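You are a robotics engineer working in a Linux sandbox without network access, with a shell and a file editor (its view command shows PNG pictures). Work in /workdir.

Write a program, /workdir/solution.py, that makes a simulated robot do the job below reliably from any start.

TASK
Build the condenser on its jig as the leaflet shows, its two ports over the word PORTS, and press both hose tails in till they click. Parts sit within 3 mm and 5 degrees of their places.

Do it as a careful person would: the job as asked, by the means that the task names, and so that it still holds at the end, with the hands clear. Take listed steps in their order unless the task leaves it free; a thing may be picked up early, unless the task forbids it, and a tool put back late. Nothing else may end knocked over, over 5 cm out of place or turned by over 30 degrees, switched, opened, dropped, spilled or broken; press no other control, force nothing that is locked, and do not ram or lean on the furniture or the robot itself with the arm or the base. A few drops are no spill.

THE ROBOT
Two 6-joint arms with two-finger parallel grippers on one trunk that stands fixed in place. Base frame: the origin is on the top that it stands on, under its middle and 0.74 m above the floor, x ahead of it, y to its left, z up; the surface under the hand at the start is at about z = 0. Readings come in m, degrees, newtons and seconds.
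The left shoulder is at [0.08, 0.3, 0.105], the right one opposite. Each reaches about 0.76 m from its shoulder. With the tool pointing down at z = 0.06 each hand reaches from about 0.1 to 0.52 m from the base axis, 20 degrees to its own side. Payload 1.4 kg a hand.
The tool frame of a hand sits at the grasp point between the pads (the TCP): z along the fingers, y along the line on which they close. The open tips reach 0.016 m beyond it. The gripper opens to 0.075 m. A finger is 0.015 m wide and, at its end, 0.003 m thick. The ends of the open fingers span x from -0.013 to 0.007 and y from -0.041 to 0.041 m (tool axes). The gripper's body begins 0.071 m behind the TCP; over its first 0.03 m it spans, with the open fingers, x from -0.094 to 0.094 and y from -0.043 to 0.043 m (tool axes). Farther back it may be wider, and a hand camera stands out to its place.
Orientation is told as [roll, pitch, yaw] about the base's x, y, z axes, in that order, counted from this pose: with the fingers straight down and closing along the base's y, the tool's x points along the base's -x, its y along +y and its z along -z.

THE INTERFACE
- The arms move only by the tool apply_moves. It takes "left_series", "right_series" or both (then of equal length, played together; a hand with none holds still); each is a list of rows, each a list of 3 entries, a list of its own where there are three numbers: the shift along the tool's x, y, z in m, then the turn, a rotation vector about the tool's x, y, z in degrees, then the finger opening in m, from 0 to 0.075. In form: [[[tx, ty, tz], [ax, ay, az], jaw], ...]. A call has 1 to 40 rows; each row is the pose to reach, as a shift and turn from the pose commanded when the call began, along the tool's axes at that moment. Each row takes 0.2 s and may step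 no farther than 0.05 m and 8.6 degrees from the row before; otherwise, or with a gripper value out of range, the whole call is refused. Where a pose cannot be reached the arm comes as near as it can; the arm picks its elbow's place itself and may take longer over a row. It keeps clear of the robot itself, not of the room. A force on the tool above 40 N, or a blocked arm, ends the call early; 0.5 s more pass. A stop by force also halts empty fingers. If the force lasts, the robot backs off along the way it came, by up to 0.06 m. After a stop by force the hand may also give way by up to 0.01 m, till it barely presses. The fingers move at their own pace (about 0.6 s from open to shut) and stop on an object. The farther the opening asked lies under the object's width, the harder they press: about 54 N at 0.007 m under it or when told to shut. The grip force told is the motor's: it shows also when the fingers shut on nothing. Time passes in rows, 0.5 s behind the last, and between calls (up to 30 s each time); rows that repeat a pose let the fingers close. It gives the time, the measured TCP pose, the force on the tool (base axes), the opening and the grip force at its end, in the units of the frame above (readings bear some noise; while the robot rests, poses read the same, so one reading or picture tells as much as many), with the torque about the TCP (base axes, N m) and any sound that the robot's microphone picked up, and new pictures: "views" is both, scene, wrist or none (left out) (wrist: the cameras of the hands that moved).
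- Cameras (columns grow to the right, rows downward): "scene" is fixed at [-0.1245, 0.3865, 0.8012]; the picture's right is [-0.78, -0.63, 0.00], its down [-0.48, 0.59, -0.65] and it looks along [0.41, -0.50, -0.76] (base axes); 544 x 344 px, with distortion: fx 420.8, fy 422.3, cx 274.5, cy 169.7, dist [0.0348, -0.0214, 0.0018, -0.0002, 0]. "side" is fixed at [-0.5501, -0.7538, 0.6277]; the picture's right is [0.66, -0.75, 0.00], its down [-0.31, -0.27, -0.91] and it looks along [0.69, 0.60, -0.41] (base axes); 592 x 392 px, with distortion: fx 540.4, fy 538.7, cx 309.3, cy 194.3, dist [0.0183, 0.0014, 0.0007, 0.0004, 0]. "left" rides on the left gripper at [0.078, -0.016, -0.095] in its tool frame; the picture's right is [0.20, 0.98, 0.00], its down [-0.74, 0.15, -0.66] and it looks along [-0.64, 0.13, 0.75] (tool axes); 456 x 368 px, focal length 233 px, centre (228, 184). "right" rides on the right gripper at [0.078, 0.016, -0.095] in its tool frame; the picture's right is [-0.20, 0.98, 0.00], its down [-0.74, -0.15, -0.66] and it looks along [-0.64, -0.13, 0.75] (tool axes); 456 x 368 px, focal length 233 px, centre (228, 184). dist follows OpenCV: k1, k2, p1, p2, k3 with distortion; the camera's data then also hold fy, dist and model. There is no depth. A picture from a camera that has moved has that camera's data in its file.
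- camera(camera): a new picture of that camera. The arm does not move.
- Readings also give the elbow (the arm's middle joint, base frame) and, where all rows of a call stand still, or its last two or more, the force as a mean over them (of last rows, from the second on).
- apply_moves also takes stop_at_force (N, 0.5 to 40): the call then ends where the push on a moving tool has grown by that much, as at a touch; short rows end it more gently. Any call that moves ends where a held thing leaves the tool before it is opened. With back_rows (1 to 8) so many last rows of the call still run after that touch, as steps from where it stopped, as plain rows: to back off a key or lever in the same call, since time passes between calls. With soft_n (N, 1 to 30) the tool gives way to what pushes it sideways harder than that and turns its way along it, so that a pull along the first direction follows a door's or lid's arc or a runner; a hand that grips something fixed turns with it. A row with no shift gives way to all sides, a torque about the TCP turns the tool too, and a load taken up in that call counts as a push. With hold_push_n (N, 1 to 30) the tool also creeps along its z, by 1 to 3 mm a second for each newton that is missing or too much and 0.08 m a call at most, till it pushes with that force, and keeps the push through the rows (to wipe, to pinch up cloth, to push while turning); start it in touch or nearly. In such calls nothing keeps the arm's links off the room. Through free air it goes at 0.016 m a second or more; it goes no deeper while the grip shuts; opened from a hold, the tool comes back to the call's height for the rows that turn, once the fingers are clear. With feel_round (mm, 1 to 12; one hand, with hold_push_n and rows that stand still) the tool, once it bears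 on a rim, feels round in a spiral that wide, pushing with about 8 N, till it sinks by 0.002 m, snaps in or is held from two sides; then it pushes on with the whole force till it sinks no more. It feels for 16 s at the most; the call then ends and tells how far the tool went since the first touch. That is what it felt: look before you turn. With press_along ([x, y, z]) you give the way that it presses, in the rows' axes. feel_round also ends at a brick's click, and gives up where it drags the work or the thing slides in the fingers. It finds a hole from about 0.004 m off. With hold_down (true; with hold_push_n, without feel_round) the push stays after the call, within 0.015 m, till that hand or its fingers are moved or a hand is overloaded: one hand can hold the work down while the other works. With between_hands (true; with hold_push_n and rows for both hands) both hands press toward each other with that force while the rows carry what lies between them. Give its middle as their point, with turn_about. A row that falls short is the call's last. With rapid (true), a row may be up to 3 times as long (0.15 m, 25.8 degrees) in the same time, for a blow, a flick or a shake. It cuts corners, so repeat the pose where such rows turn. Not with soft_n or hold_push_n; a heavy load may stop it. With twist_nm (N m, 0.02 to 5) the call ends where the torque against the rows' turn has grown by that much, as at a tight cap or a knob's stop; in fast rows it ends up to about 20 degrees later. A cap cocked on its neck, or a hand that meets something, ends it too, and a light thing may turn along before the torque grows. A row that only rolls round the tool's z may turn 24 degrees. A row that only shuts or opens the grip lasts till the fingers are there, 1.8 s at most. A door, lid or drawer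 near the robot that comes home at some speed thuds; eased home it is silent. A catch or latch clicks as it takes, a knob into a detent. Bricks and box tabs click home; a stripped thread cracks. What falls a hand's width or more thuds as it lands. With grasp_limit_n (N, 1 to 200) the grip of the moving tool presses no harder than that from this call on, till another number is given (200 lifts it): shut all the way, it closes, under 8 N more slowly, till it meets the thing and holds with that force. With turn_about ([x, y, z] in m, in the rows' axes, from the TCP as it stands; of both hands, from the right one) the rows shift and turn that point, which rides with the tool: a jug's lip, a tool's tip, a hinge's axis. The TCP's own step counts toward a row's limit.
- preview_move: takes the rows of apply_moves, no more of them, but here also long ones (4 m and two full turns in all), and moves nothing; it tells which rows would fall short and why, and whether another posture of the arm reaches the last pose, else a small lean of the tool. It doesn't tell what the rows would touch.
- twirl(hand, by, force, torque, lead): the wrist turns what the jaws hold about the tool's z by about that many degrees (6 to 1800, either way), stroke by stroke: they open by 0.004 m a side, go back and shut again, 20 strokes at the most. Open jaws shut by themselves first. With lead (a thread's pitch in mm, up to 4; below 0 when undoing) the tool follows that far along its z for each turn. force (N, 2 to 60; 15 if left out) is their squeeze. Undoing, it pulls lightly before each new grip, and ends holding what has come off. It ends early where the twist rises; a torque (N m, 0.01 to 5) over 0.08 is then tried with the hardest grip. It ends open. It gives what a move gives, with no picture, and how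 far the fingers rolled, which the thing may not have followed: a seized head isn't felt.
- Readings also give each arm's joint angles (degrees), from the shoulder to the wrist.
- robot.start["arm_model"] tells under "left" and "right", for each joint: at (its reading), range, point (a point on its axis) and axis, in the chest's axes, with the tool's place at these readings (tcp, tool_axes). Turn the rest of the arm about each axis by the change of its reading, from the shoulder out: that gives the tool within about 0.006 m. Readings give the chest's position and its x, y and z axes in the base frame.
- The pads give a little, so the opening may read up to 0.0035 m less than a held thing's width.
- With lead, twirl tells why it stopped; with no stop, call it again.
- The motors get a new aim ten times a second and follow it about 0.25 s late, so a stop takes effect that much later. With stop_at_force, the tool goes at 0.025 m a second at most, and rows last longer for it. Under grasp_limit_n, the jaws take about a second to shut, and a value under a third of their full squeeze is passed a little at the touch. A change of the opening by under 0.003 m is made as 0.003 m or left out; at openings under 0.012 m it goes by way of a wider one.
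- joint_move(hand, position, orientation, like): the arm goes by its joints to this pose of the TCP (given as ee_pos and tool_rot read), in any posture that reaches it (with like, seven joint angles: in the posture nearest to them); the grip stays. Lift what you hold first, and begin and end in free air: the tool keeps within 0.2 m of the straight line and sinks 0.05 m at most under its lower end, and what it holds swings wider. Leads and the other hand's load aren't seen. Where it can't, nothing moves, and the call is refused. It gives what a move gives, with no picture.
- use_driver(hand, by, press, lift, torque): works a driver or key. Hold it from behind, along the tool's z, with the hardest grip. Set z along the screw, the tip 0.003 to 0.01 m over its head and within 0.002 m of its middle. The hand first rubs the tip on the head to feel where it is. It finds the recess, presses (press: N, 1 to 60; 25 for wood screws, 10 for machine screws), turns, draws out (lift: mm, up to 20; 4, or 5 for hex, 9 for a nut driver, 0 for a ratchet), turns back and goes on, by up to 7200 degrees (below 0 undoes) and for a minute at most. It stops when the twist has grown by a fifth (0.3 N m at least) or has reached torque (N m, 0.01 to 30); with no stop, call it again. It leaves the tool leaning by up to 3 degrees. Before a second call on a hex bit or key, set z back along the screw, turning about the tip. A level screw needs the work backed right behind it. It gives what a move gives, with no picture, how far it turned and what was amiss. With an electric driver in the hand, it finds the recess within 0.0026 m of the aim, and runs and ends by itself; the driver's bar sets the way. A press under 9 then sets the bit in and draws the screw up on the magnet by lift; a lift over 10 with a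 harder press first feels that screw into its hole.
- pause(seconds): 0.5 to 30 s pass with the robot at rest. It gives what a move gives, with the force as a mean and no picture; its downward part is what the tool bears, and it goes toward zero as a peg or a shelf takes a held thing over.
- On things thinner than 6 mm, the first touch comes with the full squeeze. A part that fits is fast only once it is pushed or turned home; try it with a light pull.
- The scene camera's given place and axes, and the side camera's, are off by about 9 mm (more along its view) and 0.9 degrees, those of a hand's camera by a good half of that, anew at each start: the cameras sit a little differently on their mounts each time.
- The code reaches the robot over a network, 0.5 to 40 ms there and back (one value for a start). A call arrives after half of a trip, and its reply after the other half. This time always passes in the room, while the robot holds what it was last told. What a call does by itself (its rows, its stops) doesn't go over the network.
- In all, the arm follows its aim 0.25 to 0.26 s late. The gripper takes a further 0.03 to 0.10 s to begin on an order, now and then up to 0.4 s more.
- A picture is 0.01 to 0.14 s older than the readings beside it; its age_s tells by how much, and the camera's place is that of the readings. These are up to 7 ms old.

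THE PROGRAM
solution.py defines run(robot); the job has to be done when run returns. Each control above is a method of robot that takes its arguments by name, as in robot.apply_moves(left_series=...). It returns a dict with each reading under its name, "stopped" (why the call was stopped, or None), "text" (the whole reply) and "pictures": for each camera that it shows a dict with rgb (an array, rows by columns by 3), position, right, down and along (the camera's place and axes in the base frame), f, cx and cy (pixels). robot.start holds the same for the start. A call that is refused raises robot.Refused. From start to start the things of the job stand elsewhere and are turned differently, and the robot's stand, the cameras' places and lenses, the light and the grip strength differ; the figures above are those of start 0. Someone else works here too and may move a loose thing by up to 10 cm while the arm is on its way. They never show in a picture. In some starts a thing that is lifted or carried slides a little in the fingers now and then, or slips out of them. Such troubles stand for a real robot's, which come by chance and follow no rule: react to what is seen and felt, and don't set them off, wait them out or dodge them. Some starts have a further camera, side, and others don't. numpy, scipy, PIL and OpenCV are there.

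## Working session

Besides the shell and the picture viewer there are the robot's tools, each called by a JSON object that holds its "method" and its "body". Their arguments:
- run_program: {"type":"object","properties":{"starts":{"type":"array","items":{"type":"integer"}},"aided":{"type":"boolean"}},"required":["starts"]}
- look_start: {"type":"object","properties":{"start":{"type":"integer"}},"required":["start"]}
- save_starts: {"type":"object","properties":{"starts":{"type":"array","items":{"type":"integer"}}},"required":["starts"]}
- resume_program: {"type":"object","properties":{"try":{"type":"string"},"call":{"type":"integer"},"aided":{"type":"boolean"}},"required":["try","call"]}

Start 0 reads:
time_s: 0.0
left_ee_pos: [0.3968, 0.2953, 0.1261]
left_tool_rot: [-0.3, 0.2, 0.1]
left_force: [0.2, -0.3, 0.6]
left_wrist_torque: [-0.02, -0.01, -0.02]
left_grip_width: 0.0749
left_finger_force: 0.0
left_joint angles: [0.5, 24.7, 0.0, 74.1, 81.4, 89.7, 0.6]
left_elbow: [0.1911, 0.2989, 0.3452]
right_ee_pos: [0.397, -0.2961, 0.1244]
right_tool_rot: [0.3, 0.9, -0.2]
right_force: [-0.6, 0.0, 0.2]
right_wrist_torque: [-0.03, 0.03, 0.0]
right_grip_width: 0.0749
right_finger_force: 0.0
right_joint angles: [0.4, 25.4, 0.0, 73.7, 81.8, 89.7, 0.6]
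right_elbow: [0.1929, -0.2991, 0.343]
chest position: [-0.0001, 0.0001, 0.1049]
chest axes: [[1.0, 0.0, 0.0], [0.0, 1.0, 0.0], [0.0, 0.0, 1.0]]
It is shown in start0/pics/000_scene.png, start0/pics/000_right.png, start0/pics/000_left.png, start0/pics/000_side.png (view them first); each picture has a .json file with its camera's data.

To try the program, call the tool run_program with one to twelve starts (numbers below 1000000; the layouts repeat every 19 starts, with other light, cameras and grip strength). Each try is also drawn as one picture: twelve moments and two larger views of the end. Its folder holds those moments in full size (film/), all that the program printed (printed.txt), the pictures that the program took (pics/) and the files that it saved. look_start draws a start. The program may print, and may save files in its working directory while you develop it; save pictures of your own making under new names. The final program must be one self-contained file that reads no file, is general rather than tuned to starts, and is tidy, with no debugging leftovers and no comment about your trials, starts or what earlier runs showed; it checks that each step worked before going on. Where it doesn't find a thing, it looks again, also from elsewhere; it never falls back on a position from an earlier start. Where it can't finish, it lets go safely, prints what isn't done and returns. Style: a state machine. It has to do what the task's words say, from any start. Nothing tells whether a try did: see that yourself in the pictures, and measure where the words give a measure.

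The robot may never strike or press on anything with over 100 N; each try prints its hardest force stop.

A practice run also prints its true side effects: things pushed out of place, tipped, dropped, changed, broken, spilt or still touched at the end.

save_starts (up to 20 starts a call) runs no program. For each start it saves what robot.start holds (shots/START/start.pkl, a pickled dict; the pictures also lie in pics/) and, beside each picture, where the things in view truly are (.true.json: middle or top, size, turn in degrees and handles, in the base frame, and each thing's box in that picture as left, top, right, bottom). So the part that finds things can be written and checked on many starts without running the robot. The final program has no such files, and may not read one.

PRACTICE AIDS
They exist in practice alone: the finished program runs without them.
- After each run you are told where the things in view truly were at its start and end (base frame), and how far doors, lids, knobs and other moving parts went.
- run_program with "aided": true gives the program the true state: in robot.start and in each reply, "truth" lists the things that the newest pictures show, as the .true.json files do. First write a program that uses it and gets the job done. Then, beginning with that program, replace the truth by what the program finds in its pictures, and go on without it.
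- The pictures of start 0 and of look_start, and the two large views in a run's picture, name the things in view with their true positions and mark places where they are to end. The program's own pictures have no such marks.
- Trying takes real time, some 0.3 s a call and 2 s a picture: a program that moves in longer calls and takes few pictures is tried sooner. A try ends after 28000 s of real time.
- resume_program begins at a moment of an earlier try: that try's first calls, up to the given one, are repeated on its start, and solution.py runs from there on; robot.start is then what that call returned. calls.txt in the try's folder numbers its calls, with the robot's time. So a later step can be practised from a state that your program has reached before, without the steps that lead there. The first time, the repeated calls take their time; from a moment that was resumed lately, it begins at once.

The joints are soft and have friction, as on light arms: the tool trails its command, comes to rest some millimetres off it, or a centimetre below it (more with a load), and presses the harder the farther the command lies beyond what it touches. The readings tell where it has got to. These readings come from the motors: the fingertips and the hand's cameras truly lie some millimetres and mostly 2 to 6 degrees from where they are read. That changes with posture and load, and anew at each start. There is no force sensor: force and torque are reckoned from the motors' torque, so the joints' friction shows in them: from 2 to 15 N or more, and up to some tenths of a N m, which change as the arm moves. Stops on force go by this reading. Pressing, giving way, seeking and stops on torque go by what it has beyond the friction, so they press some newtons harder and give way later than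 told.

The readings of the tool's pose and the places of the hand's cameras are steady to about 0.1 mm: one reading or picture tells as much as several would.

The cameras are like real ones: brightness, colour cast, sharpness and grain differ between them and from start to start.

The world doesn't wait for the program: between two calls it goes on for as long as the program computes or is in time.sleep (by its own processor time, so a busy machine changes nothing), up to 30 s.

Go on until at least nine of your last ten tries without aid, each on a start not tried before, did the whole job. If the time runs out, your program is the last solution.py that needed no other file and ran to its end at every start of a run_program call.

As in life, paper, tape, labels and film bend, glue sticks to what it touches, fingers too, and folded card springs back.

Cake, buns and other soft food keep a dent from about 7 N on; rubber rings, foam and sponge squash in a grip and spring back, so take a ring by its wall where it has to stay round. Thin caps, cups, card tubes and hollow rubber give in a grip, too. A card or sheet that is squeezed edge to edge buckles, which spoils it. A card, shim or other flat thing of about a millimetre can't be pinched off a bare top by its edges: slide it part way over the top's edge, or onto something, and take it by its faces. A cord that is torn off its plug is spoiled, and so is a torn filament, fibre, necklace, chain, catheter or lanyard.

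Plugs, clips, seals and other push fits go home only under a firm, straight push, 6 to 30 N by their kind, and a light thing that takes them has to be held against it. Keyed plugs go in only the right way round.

```bash
cd /workdir; ls -laR . | head -50; cat start0/pics/*.json; nproc; free -g; python3 -c "import cv2, scipy, numpy; print(cv2.__version__, scipy.__version__, numpy.__version__)"; pip list 2>/dev/null
```

```text
.:
total 16
drwxr-xr-x  4 agent agent 4096 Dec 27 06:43 .
drwxr-xr-x 22 root  root  4096 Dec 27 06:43 ..
drwxr-xr-x  2 agent agent 4096 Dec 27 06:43 pics
drwxr-xr-x  3 agent agent 4096 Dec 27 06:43 start0

./pics:
total 8
drwxr-xr-x 2 agent agent 4096 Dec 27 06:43 .
drwxr-xr-x 4 agent agent 4096 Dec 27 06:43 ..

./start0:
total 12
drwxr-xr-x 3 agent agent 4096 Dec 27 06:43 .
drwxr-xr-x 4 agent agent 4096 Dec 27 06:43 ..
drwxr-xr-x 2 agent agent 4096 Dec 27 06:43 pics

./start0/pics:
total 956
drwxr-xr-x 2 agent agent   4096 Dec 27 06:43 .
drwxr-xr-x 3 agent agent   4096 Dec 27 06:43 ..
-rw-r--r-- 1 agent agent    195 Jan  1  1970 000_left.json
-rw-r--r-- 1 agent agent 208049 Jan  1  1970 000_left.png
-rw-r--r-- 1 agent agent    196 Jan  1  1970 000_right.json
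-rw-r--r-- 1 agent agent 170781 Jan  1  1970 000_right.png
-rw-r--r-- 1 agent agent    279 Jan  1  1970 000_scene.json
-rw-r--r-- 1 agent agent 266148 Jan  1  1970 000_scene.png
-rw-r--r-- 1 agent agent    275 Jan  1  1970 000_side.json
-rw-r--r-- 1 agent agent 305880 Jan  1  1970 000_side.png
{"position": [0.3199, 0.28, 0.2204], "right": [-0.2037, 0.979, -0.0059], "down": [0.741, 0.1582, 0.6527], "along": [0.6398, 0.1286, -0.7576], "f": 232.6, "cx": 228.0, "cy": 184.0, "age_s": 0.096}{"position": [0.321, -0.2803, 0.2216], "right": [0.2071, 0.9783, 0.0018], "down": [0.7481, -0.1597, 0.644], "along": [0.6303, -0.132, -0.765], "f": 232.6, "cx": 228.0, "cy": 184.0, "age_s": 0.094}{"position": [-0.1245, 0.3865, 0.8012], "right": [-0.7756, -0.6313, 0.0], "down": [-0.4823, 0.5926, -0.6451], "along": [0.4073, -0.5004, -0.7641], "f": 420.8, "cx": 274.5, "cy": 169.7, "fy": 422.3, "dist": [0.0348, -0.0214, 0.0018, -0.0002, 0], "model": "radial", "age_s": 0.094}{"position": [-0.5501, -0.7538, 0.6277], "right": [0.6604, -0.751, 0.0], "down": [-0.3054, -0.2686, -0.9135], "along": [0.686, 0.6033, -0.4068], "f": 540.4, "cx": 309.3, "cy": 194.3, "fy": 538.7, "dist": [0.0183, 0.0014, 0.0007, 0.0004, 0], "model": "radial", "age_s": 0.099}2
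               total        used        free      shared  buff/cache   available
Mem:               3           0           3           0           0           3
Swap:              0           0           0
4.12.0 1.16.1 2.3.5
```

View /workdir/start0/pics/000_scene.png

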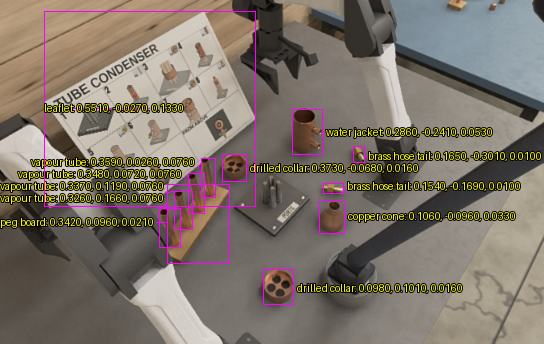

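View /workdir/start0/pics/000_right.png

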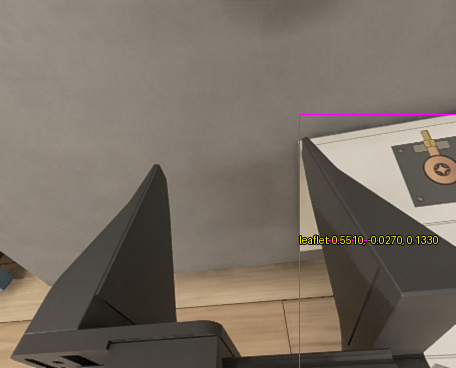

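View /workdir/start0/pics/000_left.png

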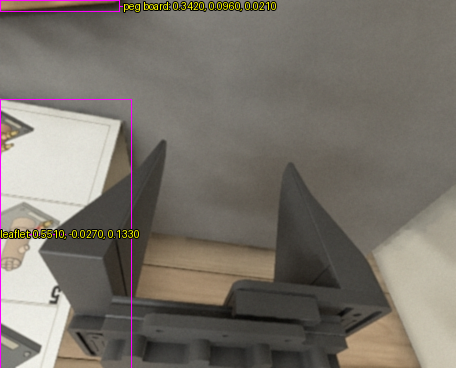

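View /workdir/start0/pics/000_side.png

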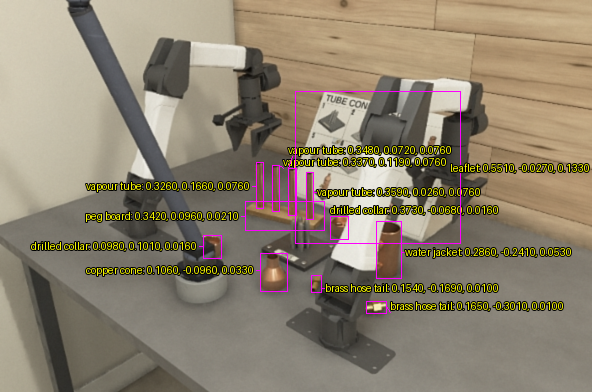

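{"method": "save_starts", "body": {"starts": [0,1,2,3,4,5,6,7,8,9,10,11,12,13,14,15,16,17,18]}}

```text
shots/0: start.pkl, pics/000_scene.true.json, pics/000_right.true.json, pics/000_left.true.json, pics/000_side.true.json
shots/1: start.pkl, pics/000_scene.true.json, pics/000_right.true.json, pics/000_left.true.json, pics/000_side.true.json
shots/2: start.pkl, pics/000_scene.true.json, pics/000_right.true.json, pics/000_left.true.json, pics/000_side.true.json
shots/3: start.pkl, pics/000_scene.true.json, pics/000_right.true.json, pics/000_left.true.json, pics/000_side.true.json
shots/4: start.pkl, pics/000_scene.true.json, pics/000_right.true.json, pics/000_left.true.json, pics/000_side.true.json
shots/5: start.pkl, pics/000_scene.true.json, pics/000_right.true.json, pics/000_left.true.json, pics/000_side.true.json
shots/6: start.pkl, pics/000_scene.true.json, pics/000_right.true.json, pics/000_left.true.json, pics/000_side.true.json
shots/7: start.pkl, pics/000_scene.true.json, pics/000_right.true.json, pics/000_left.true.json, pics/000_side.true.json
shots/8: start.pkl, pics/000_scene.true.json, pics/000_right.true.json, pics/000_left.true.json, pics/000_side.true.json
shots/9: start.pkl, pics/000_scene.true.json, pics/000_right.true.json, pics/000_left.true.json, pics/000_side.true.json
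shots/10: start.pkl, pics/000_scene.true.json, pics/000_right.true.json, pics/000_left.true.json, pics/000_side.true.json
shots/11: start.pkl, pics/000_scene.true.json, pics/000_right.true.json, pics/000_left.true.json, pics/000_side.true.json
shots/12: start.pkl, pics/000_scene.true.json, pics/000_right.true.json, pics/000_left.true.json, pics/000_side.true.json
shots/13: start.pkl, pics/000_scene.true.json, pics/000_right.true.json, pics/000_left.true.json, pics/000_side.true.json
shots/14: start.pkl, pics/000_scene.true.json, pics/000_right.true.json, pics/000_left.true.json, pics/000_side.true.json
shots/15: start.pkl, pics/000_scene.true.json, pics/000_right.true.json, pics/000_left.true.json, pics/000_side.true.json
shots/16: start.pkl, pics/000_scene.true.json, pics/000_right.true.json, pics/000_left.true.json, pics/000_side.true.json
shots/17: start.pkl, pics/000_scene.true.json, pics/000_right.true.json, pics/000_left.true.json, pics/000_side.true.json
shots/18: start.pkl, pics/000_scene.true.json, pics/000_right.true.json, pics/000_left.true.json, pics/000_side.true.json
```

```bash
cd /workdir; ls shots/0 shots/0/pics; cat shots/0/pics/000_scene.true.json; python3 -c "
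import pickle
d=pickle.load(open('shots/0/start.pkl','rb'))
for k,v in d.items():
    if k=='pictures':
        for c,p in v.items(): print(c,{a:(b if a!='rgb' else b.shape) for a,b in p.items()})
    else: print(k,':',v)
"
```

```text
shots/0:
pics
start.pkl

shots/0/pics:
000_left.json
000_left.png
000_left.true.json
000_right.json
000_right.png
000_right.true.json
000_scene.json
000_scene.png
000_scene.true.json
000_side.json
000_side.png
000_side.true.json
{"time_s": 0.0, "things": [{"name": "vapour tube", "centre": [0.326, 0.166, 0.076], "size": [0.016, 0.016, 0.12], "yaw": -77.0, "tilt": 0, "foot_top_z": [0.016, 0.136], "box": [159, 208, 180, 247]}, {"name": "vapour tube", "centre": [0.337, 0.119, 0.076], "size": [0.016, 0.016, 0.12], "yaw": -77.0, "tilt": 0, "foot_top_z": [0.016, 0.136], "box": [174, 191, 192, 229]}, {"name": "vapour tube", "centre": [0.348, 0.072, 0.076], "size": [0.016, 0.016, 0.12], "yaw": -77.0, "tilt": 0, "foot_top_z": [0.016, 0.136], "box": [188, 173, 204, 213]}, {"name": "vapour tube", "centre": [0.359, 0.026, 0.076], "size": [0.016, 0.016, 0.12], "yaw": -77.0, "tilt": 0, "foot_top_z": [0.016, 0.136], "box": [201, 158, 215, 197]}, {"name": "drilled collar", "centre": [0.373, -0.068, 0.016], "size": [0.058, 0.058, 0.031], "yaw": 119.0, "tilt": 0, "foot_top_z": [0.0, 0.031], "box": [222, 154, 246, 181]}, {"name": "drilled collar", "centre": [0.098, 0.101, 0.016], "size": [0.058, 0.058, 0.031], "yaw": -172.0, "tilt": 0, "foot_top_z": [0.0, 0.031], "box": [263, 269, 293, 304]}, {"name": "water jacket", "centre": [0.286, -0.241, 0.053], "size": [0.054, 0.106, 0.074], "yaw": -86.0, "tilt": 90, "foot_top_z": [0.0, 0.106], "box": [292, 109, 322, 154]}, {"name": "copper cone", "centre": [0.106, -0.096, 0.033], "size": [0.054, 0.054, 0.066], "yaw":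 105.0, "tilt": 0, "foot_top_z": [0.0, 0.066], "box": [319, 201, 344, 233]}, {"name": "brass hose tail", "centre": [0.154, -0.169, 0.01], "size": [0.019, 0.022, 0.047], "yaw": 27.0, "tilt": 90, "foot_top_z": [0.0, 0.019], "box": [323, 183, 343, 193]}, {"name": "brass hose tail", "centre": [0.165, -0.301, 0.01], "size": [0.019, 0.022, 0.047], "yaw": -33.0, "tilt": 90, "foot_top_z": [0.0, 0.019], "box": [353, 146, 364, 162]}, {"name": "peg board", "centre": [0.342, 0.096, 0.021], "size": [0.2, 0.06, 0.041], "yaw": -77.0, "tilt": 0, "foot_top_z": [0.0, 0.041], "box": [167, 184, 229, 263]}, {"name": "leaflet", "centre": [0.551, -0.027, 0.133], "size": [0.42, 0.193, 0.265], "yaw": -90.0, "tilt": 0, "foot_top_z": [0.0, 0.265], "box": [44, 11, 255, 206]}]}stopped : None
text : time_s: 0.0
left_ee_pos: [0.3968, 0.2953, 0.1261]
left_tool_rot: [-0.3, 0.2, 0.1]
left_force: [0.2, -0.3, 0.6]
left_wrist_torque: [-0.02, -0.01, -0.02]
left_grip_width: 0.0749
left_finger_force: 0.0
left_joint angles: [0.5, 24.7, 0.0, 74.1, 81.4, 89.7, 0.6]
left_elbow: [0.1911, 0.2989, 0.3452]
right_ee_pos: [0.397, -0.2961, 0.1244]
right_tool_rot: [0.3, 0.9, -0.2]
right_force: [-0.6, 0.0, 0.2]
right_wrist_torque: [-0.03, 0.03, 0.0]
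right_grip_width: 0.0749
right_finger_force: 0.0
right_joint angles: [0.4, 25.4, 0.0, 73.7, 81.8, 89.7, 0.6]
right_elbow: [0.1929, -0.2991, 0.343]
chest position: [-0.0001, 0.0001, 0.1049]
chest axes: [[1.0, 0.0, 0.0], [0.0, 1.0, 0.0], [0.0, 0.0, 1.0]]
time_s : 0.0
left_ee_pos : [0.3968, 0.2953, 0.1261]
left_tool_rot : [-0.3, 0.2, 0.1]
left_force : [0.2, -0.3, 0.6]
left_wrist_torque : [-0.02, -0.01, -0.02]
left_grip_width : 0.0749
left_finger_force : 0.0
left_joint angles : [0.5, 24.7, 0.0, 74.1, 81.4, 89.7, 0.6]
left_elbow : [0.1911, 0.2989, 0.3452]
right_ee_pos : [0.397, -0.2961, 0.1244]
right_tool_rot : [0.3, 0.9, -0.2]
right_force : [-0.6, 0.0, 0.2]
right_wrist_torque : [-0.03, 0.03, 0.0]
right_grip_width : 0.0749
right_finger_force : 0.0
right_joint angles : [0.4, 25.4, 0.0, 73.7, 81.8, 89.7, 0.6]
right_elbow : [0.1929, -0.2991, 0.343]
chest position : [-0.0001, 0.0001, 0.1049]
chest axes : [[1.0, 0.0, 0.0], [0.0, 1.0, 0.0], [0.0, 0.0, 1.0]]
scene {'position': array([-0.1245,  0.3865,  0.8012]), 'right': array([-0.7756, -0.6313,  0.    ]), 'down': array([-0.4823,  0.5926, -0.6451]), 'along': array([ 0.4073, -0.5004, -0.7641]), 'f': 420.8, 'cx': 274.5, 'cy': 169.7, 'fy': 422.3, 'dist': array([ 0.0348, -0.0214,  0.0018, -0.0002,  0.    ]), 'model': 'radial', 'age_s': 0.094, 'rgb': (344, 544, 3)}
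right {'position': array([ 0.321 , -0.2803,  0.2216]), 'right': array([0.2071, 0.9783, 0.0018]), 'down': array([ 0.7481, -0.1597,  0.644 ]), 'along': array([ 0.6303, -0.132 , -0.765 ]), 'f': 232.6, 'cx': 228.0, 'cy': 184.0, 'age_s': 0.094, 'rgb': (368, 456, 3)}
left {'position': array([0.3199, 0.28  , 0.2204]), 'right': array([-0.2037,  0.979 , -0.0059]), 'down': array([0.741 , 0.1582, 0.6527]), 'along': array([ 0.6398,  0.1286, -0.7576]), 'f': 232.6, 'cx': 228.0, 'cy': 184.0, 'age_s': 0.096, 'rgb': (368, 456, 3)}
side {'position': array([-0.5501, -0.7538,  0.6277]), 'right': array([ 0.6604, -0.751 ,  0.    ]), 'down': array([-0.3054, -0.2686, -0.9135]), 'along': array([ 0.686 ,  0.6033, -0.4068]), 'f': 540.4, 'cx': 309.3, 'cy': 194.3, 'fy': 538.7, 'dist': array([0.0183, 0.0014, 0.0007, 0.0004, 0.    ]), 'model': 'radial', 'age_s': 0.099, 'rgb': (392, 592, 3)}
arm_model : {'left': {'at': [0.53, 24.75, 0.0, 74.12, 81.37, 89.65, 0.63], 'range': [[-148.0, 173.0], [-88.0, 118.0], [0.0, 0.0], [2.0, 175.0], [-88.0, 88.0], [2.0, 178.0], [-118.0, 118.0]], 'point': [[0.06, 0.3, -0.0409], [0.08, 0.2998, 0.0], [0.08, 0.2998, 0.0], [0.1905, 0.2988, 0.2398], [0.4418, 0.2965, 0.2613], [0.481, 0.2961, 0.1871], [0.4414, 0.2963, 0.152]], 'axis': [[0.0, 0.0, -1.0], [0.0092, 1.0, 0.0], [0.0, 0.0, 0.0], [0.0092, 1.0, 0.0], [0.0092, 1.0, 0.0], [1.0, -0.0092, -0.0042], [0.0042, 0.006, 1.0]], 'slides': [False, False, False, False, False, False, False], 'tcp': [0.3968, 0.2954, 0.0212], 'tool_axes': [[-1.0, -0.0017, 0.0042], [-0.0018, 1.0, -0.006], [-0.0042, -0.006, -1.0]]}, 'right': {'at': [0.42, 25.42, 0.0, 73.68, 81.82, 89.66, 0.62], 'range': [[-148.0, 173.0], [-88.0, 118.0], [0.0, 0.0], [2.0, 175.0], [-88.0, 88.0], [2.0, 178.0], [-118.0, 118.0]], 'point': [[0.06, -0.3, -0.0409], [0.08, -0.2998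, 0.0], [0.08, -0.2998, 0.0], [0.1933, -0.299, 0.2385], [0.4447, -0.2971, 0.259], [0.483, -0.2969, 0.1844], [0.443, -0.297, 0.1497]], 'axis': [[0.0, 0.0, 1.0], [-0.0074, 1.0, 0.0], [0.0, 0.0, 0.0], [-0.0074, 1.0, 0.0], [-0.0074, 1.0, 0.0], [-0.9998, -0.0074, 0.016], [-0.016, 0.0058, -0.9999]], 'slides': [False, False, False, False, False, False, False], 'tcp': [0.3969, -0.2961, 0.0194], 'tool_axes': [[-0.9999, 0.0035, 0.0161], [0.0036, 1.0, 0.0057], [-0.016, 0.0058, -0.9999]]}}
```

```bash
cd /workdir; mkdir -p v; cat > mont.py <<'EOF'
import sys, cv2, numpy as np
def mont(files, out, cols, scale=1.0, label=True):
    ims=[]
    for f in files:
        im=cv2.imread(f) if isinstance(f,str) else f
        if scale!=1: im=cv2.resize(im,None,fx=scale,fy=scale,interpolation=cv2.INTER_CUBIC if scale>1 else cv2.INTER_AREA)
        if label and isinstance(f,str): cv2.putText(im,f[-26:],(3,14),0,0.45,(0,255,255),1)
        ims.append(im)
    h=max(i.shape[0] for i in ims); w=max(i.shape[1] for i in ims)
    rows=(len(ims)+cols-1)//cols
    M=np.zeros((rows*h,cols*w,3),np.uint8)
    for k,i in enumerate(ims):
        M[k//cols*h:k//cols*h+i.shape[0],k%cols*w:k%cols*w+i.shape[1]]=i
    cv2.imwrite(out,M)
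if __name__=='__main__':
    mont(sys.argv[4:],sys.argv[1],int(sys.argv[2]),float(sys.argv[3]))
EOF
python3 mont.py v/a.png 1 3 shots/0/pics/000_scene.png
python3 mont.py v/b.png 3 1 $(for i in 1 2 3 4 5 6 7 8 9; do echo shots/$i/pics/000_scene.png; done)
python3 mont.py v/c.png 3 1 $(for i in 10 11 12 13 14 15 16 17 18; do echo shots/$i/pics/000_scene.png; done)
```

```text
(no output)
```

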